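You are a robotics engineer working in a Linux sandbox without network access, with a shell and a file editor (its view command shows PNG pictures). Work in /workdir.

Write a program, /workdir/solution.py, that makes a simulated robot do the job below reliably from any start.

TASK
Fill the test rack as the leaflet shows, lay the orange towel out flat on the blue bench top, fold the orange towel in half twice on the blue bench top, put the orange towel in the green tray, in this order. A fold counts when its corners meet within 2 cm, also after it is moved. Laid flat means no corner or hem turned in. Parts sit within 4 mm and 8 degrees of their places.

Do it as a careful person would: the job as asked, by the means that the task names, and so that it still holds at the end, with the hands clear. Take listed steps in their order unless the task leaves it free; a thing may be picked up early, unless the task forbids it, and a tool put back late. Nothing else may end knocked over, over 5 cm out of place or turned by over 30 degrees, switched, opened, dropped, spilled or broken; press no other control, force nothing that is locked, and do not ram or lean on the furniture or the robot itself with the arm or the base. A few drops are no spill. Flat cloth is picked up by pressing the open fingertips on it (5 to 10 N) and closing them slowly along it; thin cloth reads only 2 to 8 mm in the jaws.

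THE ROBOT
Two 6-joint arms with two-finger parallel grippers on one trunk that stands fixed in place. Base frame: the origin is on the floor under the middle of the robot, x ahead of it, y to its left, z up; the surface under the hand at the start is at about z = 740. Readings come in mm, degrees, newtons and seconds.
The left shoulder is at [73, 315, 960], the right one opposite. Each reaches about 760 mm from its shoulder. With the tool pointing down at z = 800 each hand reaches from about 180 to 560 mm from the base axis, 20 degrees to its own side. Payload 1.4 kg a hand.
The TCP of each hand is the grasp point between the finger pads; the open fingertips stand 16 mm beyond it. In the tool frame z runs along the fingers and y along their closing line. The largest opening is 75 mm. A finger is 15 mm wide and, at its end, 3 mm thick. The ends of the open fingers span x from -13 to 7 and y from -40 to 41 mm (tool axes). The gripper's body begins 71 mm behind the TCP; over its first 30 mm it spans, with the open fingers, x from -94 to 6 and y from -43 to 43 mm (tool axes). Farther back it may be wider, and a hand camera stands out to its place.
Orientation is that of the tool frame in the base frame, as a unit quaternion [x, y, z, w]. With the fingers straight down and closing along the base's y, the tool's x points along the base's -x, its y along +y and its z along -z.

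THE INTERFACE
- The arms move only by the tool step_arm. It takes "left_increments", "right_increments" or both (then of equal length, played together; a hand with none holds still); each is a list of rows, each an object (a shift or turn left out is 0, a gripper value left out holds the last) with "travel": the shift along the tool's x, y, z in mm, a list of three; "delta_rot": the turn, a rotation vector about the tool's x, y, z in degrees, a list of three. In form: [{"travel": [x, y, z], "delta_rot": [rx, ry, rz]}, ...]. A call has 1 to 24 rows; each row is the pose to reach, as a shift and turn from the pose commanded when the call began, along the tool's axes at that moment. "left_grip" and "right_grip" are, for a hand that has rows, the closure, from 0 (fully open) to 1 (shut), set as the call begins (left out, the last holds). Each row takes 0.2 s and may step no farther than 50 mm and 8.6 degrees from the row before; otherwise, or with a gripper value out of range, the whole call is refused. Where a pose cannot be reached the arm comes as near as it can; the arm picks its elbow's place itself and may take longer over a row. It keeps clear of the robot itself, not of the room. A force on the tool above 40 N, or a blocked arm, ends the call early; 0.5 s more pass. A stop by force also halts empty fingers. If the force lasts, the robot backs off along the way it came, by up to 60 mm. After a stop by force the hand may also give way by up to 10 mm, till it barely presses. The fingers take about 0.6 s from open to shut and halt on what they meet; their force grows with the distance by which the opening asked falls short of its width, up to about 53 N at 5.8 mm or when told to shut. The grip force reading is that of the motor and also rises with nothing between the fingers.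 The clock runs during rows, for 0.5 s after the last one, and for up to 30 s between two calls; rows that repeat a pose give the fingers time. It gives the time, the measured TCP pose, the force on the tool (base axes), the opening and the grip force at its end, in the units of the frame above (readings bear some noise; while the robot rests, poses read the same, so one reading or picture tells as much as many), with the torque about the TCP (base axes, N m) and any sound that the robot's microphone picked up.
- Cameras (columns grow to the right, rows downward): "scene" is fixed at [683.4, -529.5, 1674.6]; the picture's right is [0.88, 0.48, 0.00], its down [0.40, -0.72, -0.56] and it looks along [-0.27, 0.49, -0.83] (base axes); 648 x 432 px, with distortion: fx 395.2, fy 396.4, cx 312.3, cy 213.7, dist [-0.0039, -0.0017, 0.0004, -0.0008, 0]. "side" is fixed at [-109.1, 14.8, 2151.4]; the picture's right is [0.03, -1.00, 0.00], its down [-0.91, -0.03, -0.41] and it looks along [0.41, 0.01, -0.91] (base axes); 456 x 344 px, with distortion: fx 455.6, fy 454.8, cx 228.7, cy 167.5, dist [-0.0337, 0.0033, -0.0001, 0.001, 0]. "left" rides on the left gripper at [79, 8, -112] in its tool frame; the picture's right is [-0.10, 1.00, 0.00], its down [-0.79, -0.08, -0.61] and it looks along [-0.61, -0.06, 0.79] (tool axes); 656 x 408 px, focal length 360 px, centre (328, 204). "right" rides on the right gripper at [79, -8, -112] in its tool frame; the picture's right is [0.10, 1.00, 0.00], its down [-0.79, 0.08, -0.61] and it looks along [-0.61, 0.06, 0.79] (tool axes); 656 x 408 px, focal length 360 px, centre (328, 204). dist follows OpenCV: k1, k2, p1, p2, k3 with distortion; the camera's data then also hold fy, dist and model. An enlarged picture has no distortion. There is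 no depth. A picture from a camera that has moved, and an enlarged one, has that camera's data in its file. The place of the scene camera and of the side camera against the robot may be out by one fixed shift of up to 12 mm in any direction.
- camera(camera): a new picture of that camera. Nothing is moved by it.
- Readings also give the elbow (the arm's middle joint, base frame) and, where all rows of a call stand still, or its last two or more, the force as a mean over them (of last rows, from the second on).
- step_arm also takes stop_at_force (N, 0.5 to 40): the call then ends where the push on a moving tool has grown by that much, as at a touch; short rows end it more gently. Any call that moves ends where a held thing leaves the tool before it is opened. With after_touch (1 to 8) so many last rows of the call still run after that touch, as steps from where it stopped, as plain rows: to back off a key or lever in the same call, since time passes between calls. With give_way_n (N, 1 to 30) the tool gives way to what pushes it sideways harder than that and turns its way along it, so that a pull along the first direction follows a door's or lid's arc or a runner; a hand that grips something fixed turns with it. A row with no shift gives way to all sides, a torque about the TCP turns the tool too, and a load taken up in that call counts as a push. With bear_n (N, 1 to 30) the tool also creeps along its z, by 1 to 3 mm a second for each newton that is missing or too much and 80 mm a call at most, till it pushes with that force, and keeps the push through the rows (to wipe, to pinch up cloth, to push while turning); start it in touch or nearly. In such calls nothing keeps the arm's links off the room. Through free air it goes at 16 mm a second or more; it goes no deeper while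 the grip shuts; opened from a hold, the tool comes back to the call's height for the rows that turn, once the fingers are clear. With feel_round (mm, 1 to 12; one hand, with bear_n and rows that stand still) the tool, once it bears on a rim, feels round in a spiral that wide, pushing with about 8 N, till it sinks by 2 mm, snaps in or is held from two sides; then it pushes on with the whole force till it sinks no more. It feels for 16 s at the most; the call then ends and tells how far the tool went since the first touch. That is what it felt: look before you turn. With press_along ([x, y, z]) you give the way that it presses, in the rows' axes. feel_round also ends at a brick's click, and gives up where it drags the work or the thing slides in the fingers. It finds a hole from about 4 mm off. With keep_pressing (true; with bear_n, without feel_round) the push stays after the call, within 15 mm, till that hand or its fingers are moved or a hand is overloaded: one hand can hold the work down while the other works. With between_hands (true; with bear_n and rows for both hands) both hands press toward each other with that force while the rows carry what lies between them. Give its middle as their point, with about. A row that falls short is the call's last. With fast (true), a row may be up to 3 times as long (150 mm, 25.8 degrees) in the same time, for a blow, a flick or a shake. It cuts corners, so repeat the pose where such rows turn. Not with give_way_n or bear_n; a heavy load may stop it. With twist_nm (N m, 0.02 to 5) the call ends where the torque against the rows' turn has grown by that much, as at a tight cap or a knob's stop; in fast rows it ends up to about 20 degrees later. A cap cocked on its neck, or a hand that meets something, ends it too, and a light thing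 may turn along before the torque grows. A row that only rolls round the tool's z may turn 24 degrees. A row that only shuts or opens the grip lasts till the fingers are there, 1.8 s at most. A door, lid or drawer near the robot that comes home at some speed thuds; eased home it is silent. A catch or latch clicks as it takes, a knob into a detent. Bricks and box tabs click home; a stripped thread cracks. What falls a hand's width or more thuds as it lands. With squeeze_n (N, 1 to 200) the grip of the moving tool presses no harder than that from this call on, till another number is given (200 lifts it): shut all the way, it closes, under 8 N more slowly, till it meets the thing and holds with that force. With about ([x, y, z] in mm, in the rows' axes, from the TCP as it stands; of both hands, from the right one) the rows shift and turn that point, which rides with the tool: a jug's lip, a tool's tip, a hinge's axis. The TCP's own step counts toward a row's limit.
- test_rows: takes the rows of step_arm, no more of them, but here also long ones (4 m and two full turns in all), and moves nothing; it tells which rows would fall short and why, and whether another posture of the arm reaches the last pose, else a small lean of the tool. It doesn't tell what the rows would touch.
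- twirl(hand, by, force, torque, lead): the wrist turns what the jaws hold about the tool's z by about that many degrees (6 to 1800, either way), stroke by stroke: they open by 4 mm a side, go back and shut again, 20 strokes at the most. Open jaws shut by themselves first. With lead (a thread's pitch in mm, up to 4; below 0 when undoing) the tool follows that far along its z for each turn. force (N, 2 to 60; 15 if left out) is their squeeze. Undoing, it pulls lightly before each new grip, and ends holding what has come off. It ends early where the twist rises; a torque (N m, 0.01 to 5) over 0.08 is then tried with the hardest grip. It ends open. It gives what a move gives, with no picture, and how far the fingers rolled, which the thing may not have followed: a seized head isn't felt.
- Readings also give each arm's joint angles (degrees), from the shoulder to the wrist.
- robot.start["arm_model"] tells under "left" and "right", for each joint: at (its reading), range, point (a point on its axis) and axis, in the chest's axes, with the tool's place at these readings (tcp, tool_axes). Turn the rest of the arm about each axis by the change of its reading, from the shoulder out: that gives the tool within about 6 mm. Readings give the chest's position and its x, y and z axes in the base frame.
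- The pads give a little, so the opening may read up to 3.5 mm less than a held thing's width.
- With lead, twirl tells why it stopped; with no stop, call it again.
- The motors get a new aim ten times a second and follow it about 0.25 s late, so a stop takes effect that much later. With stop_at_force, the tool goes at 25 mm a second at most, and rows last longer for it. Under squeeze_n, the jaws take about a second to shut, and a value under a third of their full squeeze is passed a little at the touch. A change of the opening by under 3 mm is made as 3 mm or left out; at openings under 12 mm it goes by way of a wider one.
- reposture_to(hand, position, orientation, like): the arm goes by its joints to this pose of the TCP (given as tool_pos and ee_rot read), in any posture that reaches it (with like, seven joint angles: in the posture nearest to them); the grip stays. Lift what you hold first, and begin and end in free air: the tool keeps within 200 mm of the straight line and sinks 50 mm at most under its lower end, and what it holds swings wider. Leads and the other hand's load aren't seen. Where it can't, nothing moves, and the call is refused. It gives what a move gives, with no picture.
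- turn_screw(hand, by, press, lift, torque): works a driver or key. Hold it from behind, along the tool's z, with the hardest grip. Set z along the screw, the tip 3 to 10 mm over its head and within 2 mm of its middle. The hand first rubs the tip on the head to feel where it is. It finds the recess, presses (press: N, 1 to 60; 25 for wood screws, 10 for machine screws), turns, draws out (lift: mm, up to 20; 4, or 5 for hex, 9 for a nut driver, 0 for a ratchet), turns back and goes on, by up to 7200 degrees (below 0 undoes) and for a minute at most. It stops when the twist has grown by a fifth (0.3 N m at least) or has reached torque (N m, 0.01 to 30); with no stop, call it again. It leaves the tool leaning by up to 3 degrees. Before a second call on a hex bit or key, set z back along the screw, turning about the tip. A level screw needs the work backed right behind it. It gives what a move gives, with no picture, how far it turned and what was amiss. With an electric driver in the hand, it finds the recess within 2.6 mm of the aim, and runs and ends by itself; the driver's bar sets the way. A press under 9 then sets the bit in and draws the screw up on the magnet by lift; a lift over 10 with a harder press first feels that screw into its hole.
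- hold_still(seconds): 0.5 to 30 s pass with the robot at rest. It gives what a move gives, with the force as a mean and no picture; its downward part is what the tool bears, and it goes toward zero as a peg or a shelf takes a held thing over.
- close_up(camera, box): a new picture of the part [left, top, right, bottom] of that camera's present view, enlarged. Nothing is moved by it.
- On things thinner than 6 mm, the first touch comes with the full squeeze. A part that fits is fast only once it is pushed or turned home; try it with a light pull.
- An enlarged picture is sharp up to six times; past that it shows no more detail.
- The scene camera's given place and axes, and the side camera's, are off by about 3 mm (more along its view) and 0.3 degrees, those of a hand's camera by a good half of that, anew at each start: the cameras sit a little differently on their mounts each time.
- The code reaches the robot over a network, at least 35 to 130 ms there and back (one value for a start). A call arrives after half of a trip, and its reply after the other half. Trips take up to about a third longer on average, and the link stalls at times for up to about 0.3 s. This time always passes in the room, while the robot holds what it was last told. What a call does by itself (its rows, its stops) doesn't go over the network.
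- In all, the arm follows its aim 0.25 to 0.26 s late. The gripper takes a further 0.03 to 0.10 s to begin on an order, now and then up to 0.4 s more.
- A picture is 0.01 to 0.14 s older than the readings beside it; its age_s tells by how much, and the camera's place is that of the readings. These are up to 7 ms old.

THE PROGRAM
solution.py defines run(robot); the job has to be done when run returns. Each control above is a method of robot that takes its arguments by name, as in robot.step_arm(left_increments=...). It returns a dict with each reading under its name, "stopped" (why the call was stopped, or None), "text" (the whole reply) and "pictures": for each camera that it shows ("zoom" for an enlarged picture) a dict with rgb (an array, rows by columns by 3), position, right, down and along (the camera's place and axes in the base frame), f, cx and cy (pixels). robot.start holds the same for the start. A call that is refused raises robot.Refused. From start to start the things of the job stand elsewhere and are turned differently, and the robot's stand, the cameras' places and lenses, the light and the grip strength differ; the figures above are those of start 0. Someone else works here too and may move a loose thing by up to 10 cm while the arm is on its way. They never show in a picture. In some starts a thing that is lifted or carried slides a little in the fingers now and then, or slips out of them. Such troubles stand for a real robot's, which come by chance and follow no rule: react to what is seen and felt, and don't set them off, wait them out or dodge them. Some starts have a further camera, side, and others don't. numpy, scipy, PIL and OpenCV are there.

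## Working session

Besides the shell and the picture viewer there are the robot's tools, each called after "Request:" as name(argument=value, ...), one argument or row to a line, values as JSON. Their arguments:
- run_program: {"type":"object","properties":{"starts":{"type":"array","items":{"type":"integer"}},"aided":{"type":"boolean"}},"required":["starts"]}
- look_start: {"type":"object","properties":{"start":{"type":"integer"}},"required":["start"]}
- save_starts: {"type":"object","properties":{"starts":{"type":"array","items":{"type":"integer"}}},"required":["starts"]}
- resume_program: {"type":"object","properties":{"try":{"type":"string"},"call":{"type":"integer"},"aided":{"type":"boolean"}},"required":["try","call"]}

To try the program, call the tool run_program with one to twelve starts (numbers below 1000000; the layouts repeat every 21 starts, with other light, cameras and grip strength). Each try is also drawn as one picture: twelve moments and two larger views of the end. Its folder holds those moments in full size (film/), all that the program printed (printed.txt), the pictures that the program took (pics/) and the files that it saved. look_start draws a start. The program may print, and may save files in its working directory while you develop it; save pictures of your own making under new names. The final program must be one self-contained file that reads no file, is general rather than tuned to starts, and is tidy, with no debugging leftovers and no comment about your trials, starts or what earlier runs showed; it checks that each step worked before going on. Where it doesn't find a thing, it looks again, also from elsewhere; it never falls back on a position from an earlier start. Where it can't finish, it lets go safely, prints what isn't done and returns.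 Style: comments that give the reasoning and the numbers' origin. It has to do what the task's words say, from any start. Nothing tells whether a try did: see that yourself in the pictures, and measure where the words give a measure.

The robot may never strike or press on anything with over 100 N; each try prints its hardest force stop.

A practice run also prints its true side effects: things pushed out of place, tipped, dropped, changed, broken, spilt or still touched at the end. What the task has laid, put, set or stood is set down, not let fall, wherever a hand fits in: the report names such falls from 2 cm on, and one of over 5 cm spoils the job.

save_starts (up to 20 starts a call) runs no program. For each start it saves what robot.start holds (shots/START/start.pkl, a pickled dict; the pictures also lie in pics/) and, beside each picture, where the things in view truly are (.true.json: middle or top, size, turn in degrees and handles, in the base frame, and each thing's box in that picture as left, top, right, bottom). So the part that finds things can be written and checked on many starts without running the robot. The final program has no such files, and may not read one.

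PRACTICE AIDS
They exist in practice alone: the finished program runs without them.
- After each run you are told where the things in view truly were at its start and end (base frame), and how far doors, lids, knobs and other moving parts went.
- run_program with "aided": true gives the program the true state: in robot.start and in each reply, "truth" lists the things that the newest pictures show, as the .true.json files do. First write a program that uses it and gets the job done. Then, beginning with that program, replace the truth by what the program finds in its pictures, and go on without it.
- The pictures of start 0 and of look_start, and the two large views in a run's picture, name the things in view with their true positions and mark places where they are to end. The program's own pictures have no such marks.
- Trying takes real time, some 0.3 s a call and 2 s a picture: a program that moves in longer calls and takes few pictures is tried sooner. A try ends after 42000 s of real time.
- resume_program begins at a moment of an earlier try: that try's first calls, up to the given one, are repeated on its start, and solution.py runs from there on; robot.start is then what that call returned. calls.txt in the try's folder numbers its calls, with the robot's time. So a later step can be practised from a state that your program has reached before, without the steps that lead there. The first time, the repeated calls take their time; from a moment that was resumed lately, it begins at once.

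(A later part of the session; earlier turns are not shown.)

```bash
cd /workdir && ls && cat build.sh && wc -l src/*.py && cat src/00_head.py src/10_vision.py
```

```text
__pycache__
build.sh
exp
pics
runs
shots
solution.py
src
start0
tools
v
#!/bin/bash
# build.sh [exp files...] : dev build; build.sh final : final program
cd /workdir
if [ "$1" = final ]; then cat src/*.py | grep -v '# DEV$' > solution.py
else (cat src/*.py | sed 's/^def run(robot)/def main(robot)/'; cat exp/dev.py "$@") > solution.py; fi
python3 -m py_compile solution.py && wc -l solution.py
  166 src/00_head.py
  241 src/10_vision.py
  264 src/20_motion.py
   66 src/30_calibrate.py
  136 src/40_items.py
  256 src/50_bench.py
  184 src/60_rack.py
    6 src/90_run.py
 1319 total
"""Fill the test rack, spread the towel, fold it twice and put it in the tray.

Lengths are in mm, angles in degrees, forces in N.  A pose is (position,
rotation matrix) in the base frame.
"""
import functools

import cv2
import numpy as np
from scipy import ndimage
from scipy.optimize import least_squares
from scipy.spatial.transform import Rotation

BENCH_Z = 740.0                     # height of the bench top, from the brief
SIDE = {"left": 1, "right": -1}
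OTHER = {"left": "right", "right": "left"}
UP = np.array([0.0, 0.0, 1.0])
DOWN = np.diag([-1.0, 1.0, -1.0])   # fingers down, camera on the robot's side


class Trouble(Exception):
    """A step did not work; the text says what was seen or felt."""


# ---------------------------------------------------------------- geometry

def rot_x(angle):
    c, s = np.cos(np.radians(angle)), np.sin(np.radians(angle))
    return np.array([[1, 0, 0], [0, c, -s], [0, s, c]])


def rot_y(angle):
    c, s = np.cos(np.radians(angle)), np.sin(np.radians(angle))
    return np.array([[c, 0, s], [0, 1, 0], [-s, 0, c]])


def rot_z(angle):
    c, s = np.cos(np.radians(angle)), np.sin(np.radians(angle))
    return np.array([[c, -s, 0], [s, c, 0], [0, 0, 1]])


def turn(vector):
    """The matrix of a rotation vector."""
    return cv2.Rodrigues(np.radians(np.asarray(vector, float)))[0]


def turn_of(matrix):
    """The rotation vector of a matrix."""
    return Rotation.from_matrix(matrix).as_rotvec(degrees=True)


def norm(vectors):
    return np.linalg.norm(vectors, axis=-1)


def unit(vectors):
    vectors = np.asarray(vectors, float)
    return vectors / np.maximum(norm(vectors), 1e-9)[..., None]


def heading(vector):
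    return np.degrees(np.arctan2(vector[1], vector[0]))


def wrap(angle, period=360.0):
    return (angle + period / 2) % period - period / 2


def at_height(point, z):
    return np.array([point[0], point[1], z], float)


def flat(points, z=BENCH_Z):
    """Points of a level plane from their x and y."""
    points = np.asarray(points, float)[..., :2]
    return np.concatenate([points, np.full(points.shape[:-1] + (1,), z)], -1)


def placed(pose, points):
    """Points given in the frame of a pose, in the base frame."""
    return pose[0] + np.asarray(points, float) @ pose[1].T


def compose(outer, inner):
    return placed(outer, inner[0]), outer[1] @ inner[1]


def inverse(pose):
    return -pose[1].T @ pose[0], pose[1].T


def nudged(pose, change):
    """A pose shifted by change[:3] and turned about its origin by change[3:]."""
    return pose[0] + change[:3], turn(change[3:]) @ pose[1]


def shifted(pose, shift):
    return pose[0] + shift, pose[1]


def blend(first, second, part):
    return (first[0] + part * (second[0] - first[0]),
            turn(part * turn_of(second[1] @ first[1].T)) @ first[1])


def tool_axes(yaw, lean=0.0):
    """Tool axes with a level closing line; the camera looks towards `yaw`,
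    and the fingers lean that way by `lean`."""
    return rot_z(yaw) @ rot_y(-lean) @ DOWN


# -------------------------------------------------------------- kinematics
# Link lengths and joint ranges are those of robot.start["arm_model"].  The six
# angles are counted alike for both arms: swing, shoulder, elbow, wrist pitch,
# wrist side tilt, roll.

UPPER_ARM = 264.0
FOREARM = np.array([245.0, 0.0, 60.0])
WRIST = 74.0
HAND = np.array([44.0, 0.0, 166.3])     # wrist centre to TCP, tool axes
# The ranges, less a margin for the joints' offsets and lag; the elbow also
# keeps off its stretched position at 14 degrees, where it is hard to control.
JOINT_LOW = np.array([-130, -70, 34, -83, -75, -112.0])
JOINT_HIGH = np.array([130, 112, 168, 83, 75, 112.0])


def shoulder(hand):
    return np.array([60.0, 300.0 * SIDE[hand], 960.0])


def forward(hand, q):
    axes = rot_z(q[0])
    point = shoulder(hand) + 20 * axes[:, 0]
    axes = axes @ rot_y(q[1])
    point = point + UPPER_ARM * axes[:, 2]
    axes = axes @ rot_y(q[2] - 90)
    point = point + axes @ FOREARM
    axes = axes @ rot_y(q[3] - 90)
    point = point - WRIST * axes[:, 2]
    axes = axes @ rot_x(q[4]) @ rot_z(q[5]) @ DOWN
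    return point + axes @ HAND, axes


def joints_for(hand, pose):
    """Joint angles for a pose, elbow up; a pose too far away gives a
    stretched elbow, which within_range refuses."""
    wrist = pose[0] - pose[1] @ HAND - shoulder(hand)
    swing = heading(wrist)
    m = rot_z(-swing) @ pose[1] @ DOWN
    pitch = np.degrees(np.arctan2(m[0, 2], m[2, 2]))
    tilt = np.degrees(np.arcsin(np.clip(-m[1, 2], -1, 1)))
    roll = np.degrees(np.arctan2(m[1, 0], m[1, 1]))
    out, _, up = [norm(wrist[:2]) - 20, 0, wrist[2]] + WRIST * rot_y(pitch)[:, 2]
    fore = norm(FOREARM)
    cosine = (out ** 2 + up ** 2 - UPPER_ARM ** 2 - fore ** 2) / (2 * UPPER_ARM * fore)
    bend = np.arccos(np.clip(cosine, -1, 1))
    lift = np.degrees(np.arctan2(out, up)
                      - np.arctan2(fore * np.sin(bend), UPPER_ARM + fore * np.cos(bend)))
    elbow = np.degrees(bend + np.arctan2(FOREARM[2], FOREARM[0]))
    return np.array([swing, lift, elbow, pitch + 180 - lift - elbow, tilt, roll])


def within_range(q, margin=0.0):
    return bool(np.all(q > JOINT_LOW + margin) and np.all(q < JOINT_HIGH - margin))


# ---------------------------------------------------------------- pictures

BENCH_TINTS = {}    # the bench's colour in each camera, from its first picture


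class Picture:
    """A picture without distortion and the pose of its camera (axes: right,
    down, along)."""

    def __init__(self, camera, data):
        self.camera = camera
        self.focal = np.array([data["f"], data.get("fy", data["f"])], float)
        self.centre = np.array([data["cx"], data["cy"]], float)
        self.rgb = np.ascontiguousarray(data["rgb"], np.uint8)
        if np.any(data.get("dist", 0)):
            matrix = np.diag([*self.focal, 1.0])
            matrix[:2, 2] = self.centre
            self.rgb = cv2.undistort(self.rgb, matrix, np.asarray(data["dist"], float))
        self.size = np.array(self.rgb.shape[1::-1])
        axes = np.array([data["right"], data["down"], data["along"]], float).T
        self.read_pose = np.array(data["position"], float), turn(turn_of(axes))
        self.pose = self.read_pose
        self.hidden = np.zeros(self.rgb.shape[:2], np.uint8)    # by the hand's own parts

    def project(self, points, pose=None):
        position, axes = pose or self.pose
        local = (np.asarray(points, float) - position) @ axes
        return local[..., :2] / np.maximum(local[..., 2:], 1.0) * self.focal + self.centre

    def rays(self, pixels):
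        return flat((np.asarray(pixels, float) - self.centre) / self.focal, 1.0) @ self.pose[1].T

    def on_plane(self, pixels, z=BENCH_Z):
        """Where the pixels' rays meet a level plane (far off if they rise)."""
        rays = self.rays(pixels)
        return self.pose[0] + rays * (z - self.pose[0][2]) / np.minimum(rays[..., 2:], -0.02)

    def shows(self, pixels, margin=2):
        return np.all((pixels >= margin) & (pixels <= self.size - 1 - margin), axis=-1)

    def sees(self, points):
        """Which of a two-dimensional array of points are in plain view."""
        pixels = self.project(points)
        return self.shows(pixels) & (sample(self.hidden, pixels) == 0)

    def pixel_size(self, point):
        return norm(point - self.pose[0]) / self.focal[0]

    def colours(self):
        """Masks of the colours in the scene.  They go by the logarithms of red
        and of blue over green, and of green itself, each against the bench's;
        that takes out the camera's cast and exposure.  The limits lie half way
        between the values measured on the things."""
        logs = np.log(cv2.GaussianBlur(self.rgb.astype(np.float32), (0, 0), 0.8) + 4)
        tints = np.dstack([logs[..., 0] - logs[..., 1], logs[..., 2] - logs[..., 1], logs[..., 1]])
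        plain = tints[::3, ::3][self.hidden[::3, ::3] == 0]
        if self.camera not in BENCH_TINTS:
            within_reach = flat(grid((250, 650), (-500, 600), 10))
            seen = sample(tints, self.project(within_reach))[self.sees(within_reach)]
            blueness = seen[:, 1] - seen[:, 0]
            BENCH_TINTS[self.camera] = np.median(seen[blueness >= np.percentile(blueness, 60)], 0)
        alike = norm(plain[:, :2] - BENCH_TINTS[self.camera][:2]) < 0.07
        bench = np.median(plain[alike], 0) if alike.mean() > 0.05 else BENCH_TINTS[self.camera]
        red, blue, light = np.moveaxis(tints - bench, -1, 0)
        grey = np.hypot(red - 0.19, blue + 0.12) < 0.17
        masks = {"bench": (np.hypot(red, blue) < 0.1) & (light > -0.6),
                 "blue": blue - red > 0.45,
                 "green": (red < -0.25) & (blue < -0.2),
                 "red": (red > 0.7) & (blue > -0.6),
                 "yellow": (blue < -0.7) & (red > 0) & (red < 0.39),
                 "orange": (blue < -0.6) & (red >= 0.39),
                 "dark": grey & (light < -0.5),
                 "white": grey & (red - blue > 0.2) & (light > -0.1)}
        return {name: (mask & (self.hidden == 0)).astype(np.float32) for name, mask in masks.items()}


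def sample(image, pixels):
    """Values of an image at a two-dimensional array of pixels."""
    pixels = np.clip(pixels, -9, 9999).astype(np.float32)
    return cv2.remap(image, pixels[..., 0], pixels[..., 1], cv2.INTER_LINEAR,
                     borderMode=cv2.BORDER_REPLICATE)


def grid(x_range, y_range, step):
    """The x and y of a map's cells; rows go along x, columns along y."""
    return np.stack(np.meshgrid(np.arange(*x_range, step), np.arange(*y_range, step),
                                indexing="ij"), -1)


def peak_offsets(offsets, strength, score):
    """For each row the offset with the best score, refined by a parabola
    through the strength there, and that strength."""
    rows, best = np.arange(len(score)), score[:, 1:-1].argmax(1) + 1
    before, here, after = (strength[rows, best + k] for k in (-1, 0, 1))
    part = np.clip(0.5 * (before - after) / np.minimum(before - 2 * here + after, -1e-3), -1, 1)
    return offsets[best] + part * (offsets[1] - offsets[0]), here


def robust_fit(errors, start, spread, noise):
    """Parameters that bring errors(parameters) to zero.  Errors far above the
    median lose their weight; `spread` says how far from zero each parameter is
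    expected to lie, against errors of the size `noise`."""
    x = np.array(start, float)
    prior = np.diag((noise / np.asarray(spread, float)) ** 2)
    for _ in range(6):
        e = errors(x)
        slopes = np.stack([(errors(x + 0.01 * d) - e) / 0.01 for d in np.eye(len(x))], 1)
        weight = 1 / (1 + (e / max(3 * np.median(abs(e)), noise)) ** 2) ** 2
        x = x - np.linalg.solve(slopes.T @ (slopes * weight[:, None]) + prior,
                                slopes.T @ (weight * e) + prior @ x)
    return x


# -------------------------------------------------------------- the rack
# Measured in enlarged pictures.  The rack's frame lies in the middle of its
# top; x points from the square holes to the rings, y towards the blue ring.

RACK_HALF = np.array([43.0, 93.0])
RACK_TOP = BENCH_Z + 28
HOLE_DEPTH = 23.0
RINGS = {"blue": (22, 69), "green": (22, 25), "red": (22, -19)}
SQUARES = [(-22, 69), (-22, 25), (-22, -19)]
CUP_HOLE = (0, -68)
RING_RADIUS, SQUARE_HALF, CUP_HOLE_RADIUS = 18.4, 10.85, 17.7


def rack_outline():
    """Points on the borders of the rack's white top, and the normals that
    lead off the white."""
    points, normals = [], []
    for centre, radius in [(c, RING_RADIUS) for c in RINGS.values()] + [(CUP_HOLE, CUP_HOLE_RADIUS)]:
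        for angle in np.arange(0, 360, 11.25):
            out = rot_z(angle)[:2, 0]
            points.append(centre + radius * out)
            normals.append(-out)
    for angle in (0, 90, 180, 270):
        out, along = rot_z(angle)[:2, :2].T
        for centre in SQUARES:
            for u in np.linspace(-8, 8, 6):
                points.append(centre + SQUARE_HALF * out + u * along)
                normals.append(-out)
        half = abs(along) @ RACK_HALF
        for u in np.arange(4 - half, half - 3, 5):
            points.append(out * RACK_HALF + u * along)
            normals.append(out)
    return flat(points, 0), flat(normals, 0)


RACK_POINTS, RACK_NORMALS = rack_outline()


def match_rack(picture, x_range, y_range, yaws, step):
    """Score and pose of the best match of the rack's white top within the
    ranges, with the picture laid onto the plane of that top."""
    size = 2 * int(105 / step) + 1
    reach = step * (size // 2)
    cells = grid((x_range[0] - reach, x_range[1] + reach + step),
                 (y_range[0] - reach, y_range[1] + reach + step), step)
    pixels = picture.project(flat(cells, RACK_TOP))
    white = picture.rgb.min(2).astype(np.float32)
    blur = 0.4 * step / picture.pixel_size(flat(cells.mean((0, 1)), RACK_TOP))
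    plan = sample(cv2.GaussianBlur(white, (0, 0), max(blur, 0.3)), pixels)
    seen = picture.shows(pixels)
    plan[~seen] = np.median(white)
    plan += np.random.default_rng(0).normal(0, 4, plan.shape)   # blank areas must not match
    around = grid((-reach, reach + step / 2), (-reach, reach + step / 2), step)
    best = (-1, None)
    for yaw in yaws:
        local = around @ rot_z(yaw)[:2, :2]
        top = np.all(abs(local) < RACK_HALF, -1)
        for centre in [*RINGS.values(), CUP_HOLE]:
            top &= norm(local - centre) > RING_RADIUS
        for centre in SQUARES:
            top &= abs(local - centre).max(-1) > SQUARE_HALF
        window = np.all(abs(local) < RACK_HALF + 10, -1)
        pattern = np.where(window, top - top[window].mean(), 0).astype(np.float32)
        window = window.astype(np.float32)
        total, squares, product = (cv2.matchTemplate(a, b, cv2.TM_CCORR) for a, b in (
            (plan, window), (plan * plan, window), (plan, pattern)))
        spread = np.sqrt(np.maximum(squares - total ** 2 / window.sum(), 1.0))
        _, score, _, (column, row) = cv2.minMaxLoc(product / spread / np.linalg.norm(pattern))
        if score > best[0]:
            best = score, (flat(cells[row, column] + reach, RACK_TOP), rot_z(yaw))
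    return best


def fit_rack(picture, rack, reaches, spread=(30, 30, 30, 8, 8, 8)):
    """The rack's pose as this picture shows it, from a pose that is right to
    within reaches[0] mm, and which outline points agree with it."""
    scale = 1 / picture.pixel_size(rack[0])
    white = cv2.GaussianBlur(picture.rgb.min(2).astype(np.float32), (0, 0), 0.8)
    for reach in reaches:
        reach = max(reach * scale, 2.5)
        pixels, along, out = (picture.project(placed(rack, RACK_POINTS + 0.5 * d))
                              for d in (0, np.cross(RACK_NORMALS, UP), RACK_NORMALS))
        normals = unit((along - pixels)[:, ::-1] * [-1, 1])
        normals *= np.sign(((out - pixels) * normals).sum(1))[:, None]
        offsets = np.arange(-reach - 1, reach + 1.01, 0.5)
        profile = sample(white, pixels[:, None] + offsets[:, None] * normals[:, None])
        fall, offsets = profile[:, :-2] - profile[:, 2:], offsets[1:-1]
        found, strength = peak_offsets(offsets, fall, fall * np.exp(-0.35 * (offsets / reach) ** 2))
        edges = pixels + found[:, None] * normals
        inside = sample(white, (edges - 2.5 * normals)[None])[0]
        good = (strength > 3) & picture.shows(edges, 4) & picture.sees(placed(rack, [RACK_POINTS]))[0]
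        if good.sum() < 30:
            return rack, np.zeros(len(good), bool)
        good &= inside > 0.75 * np.percentile(inside[good], 80)

        def errors(change, rack=rack, edges=edges, normals=normals):
            seen = picture.project(placed(nudged(rack, change), RACK_POINTS))
            return ((seen - edges) * normals).sum(1) / scale

        change = robust_fit(lambda x: errors(x)[good], np.zeros(6), spread, 0.25)
        good &= abs(errors(change)) < max(0.6, 0.8 / scale)
        rack = nudged(rack, change)
    return rack, good


def find_fingertips(picture, expected):
    """Pixels of the two open fingertips near the expected ones, or None if the
    ground behind them is too dark.  They point up in the picture."""
    tips = []
    for column, row in np.int32(expected):
        patch = picture.rgb[row - 16:row + 24, column - 20:column + 20].max(2).astype(np.float32)
        patch = cv2.resize(cv2.GaussianBlur(patch, (0, 0), 0.7), None, fx=4, fy=4)
        finger, ground = np.percentile(patch[-40:], 15), np.percentile(patch[:32], 5)
        if ground < 1.6 * finger:
            return None
        labels, _ = ndimage.label(patch < 0.4 * np.median(patch[:32]) + 0.6 * finger)
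        own = np.bincount(labels[-1], minlength=2)[1:].argmax() + 1
        rows, columns = np.nonzero(labels == own)
        if len(rows) < 500 or rows.min() < 16:
            return None
        end = rows < rows.min() + 14
        if np.ptp(columns[end]) > 48:
            return None
        tips.append([column - 20 + (columns[end].mean() - 1.5) / 4, row - 16 + (rows[end].mean() - 1.5) / 4])
    return np.array(tips)
```

```bash
cd /workdir && cat src/20_motion.py src/30_calibrate.py
```

```text
# ------------------------------------------------------------------ motion

MAX_OPENING = 75.0
ROW_TRAVEL, ROW_TURN = 48.0, 8.3    # just inside the limits of a row
# Friction keeps each joint behind its command by about this much (command
# minus reading); the figures are brought up to date after each free move.
FRICTION_LAG = np.array([0.4, 1.1, 0.7, 0.55, 0.6, 0.7])
# The expected size of an arm's errors: an offset for each joint (the brief's
# 2 to 6 degrees lie in the wrist), the shift and the turn of its camera on the
# mount, and the shift of the TCP in a middle posture ("some millimetres").
ARM_ERRORS = np.array([0.5, 0.7, 0.7, 3, 2.5, 3] + [1.5, 1.2, 2.5] + [0.2] * 3 + [4] * 3)
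MIDDLE_POSTURE = np.array([0, 20, 100, 60, 0, 0.0])


def line(start, end, step=40.0):
    """Poses along a straight line, at most `step` apart."""
    count = int(max(norm(end[0] - start[0]) / step,
                    norm(turn_of(end[1] @ start[1].T)) / (step / 6), 1) + 0.999)
    return [blend(start, end, (k + 1) / count) for k in range(count)]


def swing(hand, start, end):
    """Poses between two others by way of the joints, which keeps them within
    reach; the height changes evenly."""
    first, last = joints_for(hand, start), joints_for(hand, end)
    count = int(max(norm(end[0] - start[0]) / 40, abs(last - first).max() / 7, 1) + 0.999)
    poses = []
    for part in np.arange(1, count + 1) / count:
        point, axes = forward(hand, first + part * (last - first))
        poses.append((at_height(point, start[0][2] + part * (end[0][2] - start[0][2])), axes))
    return poses


def eased(path):
    """The path with its last step slowed.  A sudden stop throws the soft
    joints on by a few millimetres, and friction holds them there."""
    return path[:-1] + [blend(path[-2], path[-1], part) for part in (0.5, 0.8, 0.95, 1, 1)]


class Arm:
    """What an arm was told, what it reads, and how far its readings are out.

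    `aim` is the pose last commanded, in the robot's own terms.  `goal` and
    `pose` are where the hand should be and is, in the room.
    """

    def __init__(self, hand, start):
        self.hand = hand
        self.set_errors(np.zeros(len(ARM_ERRORS)))
        self.lag = np.array([-FRICTION_LAG, 0 * FRICTION_LAG, FRICTION_LAG])
        self.way = np.zeros(6, int)     # how each joint last turned: -1, 0 or 1
        self.take(start)
        self.target = self.read
        self.aim = forward(hand, self.read)
        self.view = Picture(hand, start["pictures"][hand])      # stands for any whole picture
        self.mount = compose(inverse(self.aim), self.view.read_pose)
        hide_hand(self.view, self)

    def take(self, reply):
        axes = Rotation.from_quat(reply[f"{self.hand}_ee_rot"]).as_matrix()
        self.read = joints_for(self.hand, (np.array(reply[f"{self.hand}_tool_pos"]), axes))
        self.width = reply[f"{self.hand}_grip_width"]
        self.force = np.array(reply[f"{self.hand}_ft_force"])

    def set_errors(self, errors):
        self.errors = errors
        self.shift = (errors[12:] + forward(self.hand, MIDDLE_POSTURE)[0]
                      - forward(self.hand, MIDDLE_POSTURE + errors[:6])[0])

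    def true_pose(self, read):
        return shifted(forward(self.hand, read + self.errors[:6]), self.shift)

    def reading_for(self, pose):
        return joints_for(self.hand, shifted(pose, -self.shift)) - self.errors[:6]

    def reading_at(self, picture):
        return joints_for(self.hand, compose(picture.read_pose, inverse(self.mount)))

    @property
    def true_mount(self):
        return nudged(self.mount, self.errors[6:12])

    @property
    def pose(self):
        return self.true_pose(self.read)

    @property
    def goal(self):
        return self.true_pose(self.target)

    def reaches(self, pose, margin=0.0):
        return within_range(self.reading_for(pose), margin)

    def lead(self, target):
        """The aim that brings the joints to `target`: each is led by its lag."""
        moving = abs(target - self.target) > 0.03
        self.way = np.where(moving, np.sign(target - self.target), self.way).astype(int)
        self.target = target
        return forward(self.hand, target + self.lag[self.way + 1, range(6)])

    def rebase(self):
        """Count the next move from where the joints are, not where they should be."""
        self.target, self.way = self.read, 0 * self.way

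    def learn_lag(self, before):
        """A joint that has just turned freely shows its lag in that direction."""
        lag = joints_for(self.hand, self.aim) - self.read
        for joint in np.nonzero((self.read - before) * self.way > 0.25)[0]:
            if abs(lag[joint]) < 2 * FRICTION_LAG[joint] + 0.3:
                known = self.lag[self.way[joint] + 1]
                known[joint] += 0.35 * (lag[joint] - known[joint])


class Rig:
    """The robot's controls in terms of true poses."""

    def __init__(self, robot):
        self.robot = robot
        self.arms = {hand: Arm(hand, robot.start) for hand in SIDE}
        self.fixed = {name: Picture(name, data) for name, data in robot.start["pictures"].items()
                      if name not in SIDE}
        self.fixed_errors = {name: np.zeros(6) for name in self.fixed}
        self.reply = robot.start

    def take(self, reply):
        self.reply = reply
        for arm in self.arms.values():
            arm.take(reply)

    def jump(self, hand, pose):
        """Go to a pose by the joints.  This also makes the aim known again
        after a call that has changed it by itself."""
        arm = self.arms[hand]
        arm.rebase()
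        aim = arm.lead(arm.reading_for(pose))
        q, side = joints_for(hand, aim).tolist(), SIDE[hand]
        self.take(self.robot.reposture_to(
            hand=hand, position=aim[0].tolist(),
            orientation=Rotation.from_matrix(aim[1]).as_quat().tolist(),
            like=[-side * q[0], q[1], 0, q[2], q[3], 90 + side * q[4], side * q[5]]))
        arm.aim = aim

    def play(self, paths, free=True, **options):
        """Take the hands along their lists of poses, all in the same time.
        `free` says that they touch nothing on the way."""
        count = max(len(path) for path in paths.values())
        arms = [self.arms[hand] for hand in paths]
        rows = [[arm.aim for arm in arms]]
        for k in range(count):
            aims = [arm.lead(arm.reading_for(path[min(k, len(path) - 1)]))
                    for arm, path in zip(arms, paths.values())]
            pairs = list(zip(rows[-1], aims))
            parts = int(max(max(norm(b[0] - a[0]) / ROW_TRAVEL,
                                norm(turn_of(b[1] @ a[1].T)) / ROW_TURN) for a, b in pairs)) + 1
            rows += [[blend(a, b, (n + 1) / parts) for a, b in pairs] for n in range(parts)]
        before = [arm.read for arm in arms]
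        for first in range(1, len(rows), 24):
            self.send(arms, rows[first:first + 24], options)
        if free:
            for arm, read in zip(arms, before):
                arm.learn_lag(read)

    def send(self, arms, rows, options):
        increments = {}
        for arm, aims in zip(arms, zip(*rows)):
            steps = [compose(inverse(arm.aim), aim) for aim in aims]
            increments[f"{arm.hand}_increments"] = [
                {"travel": shift.tolist(), "delta_rot": turn_of(axes).tolist()} for shift, axes in steps]
            arm.aim = aims[-1]
        self.take(self.robot.step_arm(**increments, **options))
        if (self.reply["stopped"] and "bear_n" not in options) or "out of reach" in self.reply["text"]:
            for arm in arms:
                arm.target, arm.aim = arm.read, forward(arm.hand, arm.read)
            raise Trouble(f"a move ended early: {self.reply['stopped'] or 'out of reach'}")

    def move(self, hand, *poses, step=40.0, **options):
        """Go through the poses along straight lines."""
        path = [self.arms[hand].goal]
        for pose in poses:
            path += line(path[-1], pose, step)
        self.play({hand: eased(path)[1:]}, **options)

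    def grip(self, hands, opening, rows=1, **options):
        grips = {f"{hand}_grip": 1 - opening / MAX_OPENING for hand in hands}
        self.play({hand: [self.arms[hand].goal] * rows for hand in hands}, False, **grips, **options)

    def place_picture(self, picture):
        if picture.camera in SIDE:
            arm = self.arms[picture.camera]
            picture.pose = compose(arm.true_pose(arm.reading_at(picture)), arm.true_mount)
            if not picture.hidden.any():
                hide_hand(picture, arm)
        else:
            picture.pose = nudged(picture.read_pose, self.fixed_errors[picture.camera])
        return picture

    def look(self, camera, points=None):
        """A new picture with its camera's true pose, enlarged to the given
        points if they fill only a part of it."""
        if points is not None:
            if camera in SIDE:
                arm = self.arms[camera]
                whole, arm.view.pose = arm.view, compose(arm.pose, arm.true_mount)
            else:
                whole = self.place_picture(self.fixed[camera])
            pixels = whole.project(points)
            size = np.maximum(np.ptp(pixels, axis=0), whole.size / 6)
            size = whole.size * min((size / whole.size).max(), 1)
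            corner = np.clip((pixels.min(0) + pixels.max(0) - size) / 2, 0, whole.size - size)
            if size[0] < 0.9 * whole.size[0]:
                reply = self.robot.close_up(camera=camera, box=[int(v) for v in (*corner, *(corner + size))])
                return self.place_picture(Picture(camera, reply["pictures"]["zoom"]))
        return self.place_picture(Picture(camera, self.robot.camera(camera=camera)["pictures"][camera]))


# --------------------------------------------------------------- clearance

# The robot's own parts, as far as test_rows keeps the hands off them.
CHEST = np.array([[-75, -445, 815], [160, 445, 860]])   # the plate that carries the arms
SHOULDER_RADIUS, SHOULDER_TOP = 70.0, 1040.0


def finger_points(opening, side):
    """Points all over a finger, in the tool frame.  It is a wedge that grows
    from the tip, as given in the brief, to the gripper's body."""
    return np.array([(x, side * (opening / 2 + thick * (3 + 26 * part)), 16 - 87 * part)
                     for part in np.linspace(0, 1, 9)
                     for x in np.linspace(-13 - 81 * part, 7, 3 + int(8 * part))
                     for thick in (0, 1)])


@functools.cache
def hand_points(opening):
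    """Points all over a hand: the fingers, the body, the camera on its stalk."""
    body = [(x, y, z) for x in (-94, -60, -25, 6) for y in (-43, 0, 43) for z in (-71, -120, -170)]
    camera = [(x, y, z) for x in (35, 62, 96) for y in (-24, 24) for z in (-95, -130)]
    return np.concatenate([finger_points(opening, -1), finger_points(opening, 1), body, camera])


def hide_hand(picture, arm):
    """Mark where a hand's camera sees its own fingers and their rail."""
    rail = [(x, y, z) for x in (-94, 10) for y in (-62, 62) for z in (-58, -110)]
    for points in (finger_points(arm.width, -1), finger_points(arm.width, 1), rail):
        hull = cv2.convexHull(np.int32(picture.project(points, arm.true_mount)))
        cv2.fillConvexPoly(picture.hidden, hull, 255)
        cv2.polylines(picture.hidden, [hull], True, 255, int(picture.focal[0] / 30))


def box_distance(points, box):
    return norm(np.maximum(np.maximum(box[0] - points, points - box[1]), 0))


def column_distance(points, radius, top, square=False):
    """Distance to an upright column whose axis passes through the origin."""
    beside = np.maximum(abs(points[:, :2]) - radius, 0) if square else points[:, :2]
    beside = np.maximum(norm(beside) - (0 if square else radius), 0)
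    return np.hypot(beside, np.maximum(points[:, 2] - top, 0))


def body_distance(hand, points):
    return np.minimum(box_distance(points, CHEST), column_distance(
        points - flat(shoulder(hand), 0), SHOULDER_RADIUS, SHOULDER_TOP))


# ------------------------------------------------------------- calibration
# The rack is flat, finely marked and of known height, so each picture of it
# tells where the camera was.  A few such pictures give the errors of both arms
# and of the fixed cameras, all against the same rack.

FINGERTIPS = np.array([[6.6, -39, 13.2], [6.6, 39, 13.2]])  # as the camera sees them, open
FIXED_ERRORS = np.array([8.0] * 3 + [0.3] * 3)              # from the brief
JOINT_PLAY = np.array([0.1, 0.1, 0.15, 0.2, 0.2, 0.2])      # what the offsets leave unexplained


class Sighting:
    """Points of the rack and the pixels at which a picture shows them."""

    def __init__(self, picture, rack, good):
        self.picture = picture
        self.points = RACK_POINTS[good][::good.sum() // 12]
        self.pixels = picture.project(placed(rack, self.points))


def sight_rack(picture, rack):
    """A sighting of the rack near the given pose, or None.  The camera's aim
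    is less sure than its place, so the camera is turned towards the match."""
    for reach, yaws, step in ((170, (-6, 0, 6), 4), (55, (-6, -3, 0, 3, 6), 2.5)):
        ranges = rack[0][:2, None] + [-reach, reach]
        score, found = match_rack(picture, *ranges, heading(rack[1][:, 0]) + np.array(yaws), step)
        rays = unit([found[0] - picture.pose[0], rack[0] - picture.pose[0]])
        picture.pose = picture.pose[0], turn(np.degrees(np.cross(*rays))) @ picture.pose[1]
    fit, good = fit_rack(picture, (rack[0], found[1]), (7, 4, 2, 1.2))
    return Sighting(picture, fit, good) if score > 0.5 and good.mean() > 0.6 else None


def calibrate(rig, rack, sightings, fingertips):
    """Set the errors of arms and cameras that explain the sightings and the
    fingertips' pixels best; returns the rack's pose."""
    spreads = ([[20, 20, 5]] + [ARM_ERRORS] * 2 + [FIXED_ERRORS] * len(rig.fixed)
               + [JOINT_PLAY] * len(sightings))
    cuts = np.cumsum([len(spread) for spread in spreads])
    readings = [rig.arms[s.picture.camera].reading_at(s.picture) if s.picture.camera in SIDE else None
                for s in sightings]

    def apply(x):
        (dx, dy, yaw), *parts = np.split(x, cuts[:-1])
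        for arm in rig.arms.values():
            arm.set_errors(parts.pop(0))
        for name in rig.fixed:
            rig.fixed_errors[name] = parts.pop(0)
        return nudged(rack, np.array([dx, dy, 0, 0, 0, yaw])), parts

    def errors(x):
        moved, plays = apply(x)
        misses = []
        for sighting, reading, play in zip(sightings, readings, plays):
            picture = sighting.picture
            if reading is None:
                pose = nudged(picture.read_pose, rig.fixed_errors[picture.camera])
            else:
                arm = rig.arms[picture.camera]
                pose = compose(arm.true_pose(reading + play), arm.true_mount)
            misses.append(picture.project(placed(moved, sighting.points), pose) - sighting.pixels)
        for picture, pixels in fingertips:
            misses.append(picture.project(FINGERTIPS, rig.arms[picture.camera].true_mount) - pixels)
        return np.concatenate([np.concatenate(misses).ravel() / 0.5, x / np.concatenate(spreads)])

    return apply(least_squares(errors, np.zeros(cuts[-1]), method="lm", ftol=1e-3).x)[0]
```

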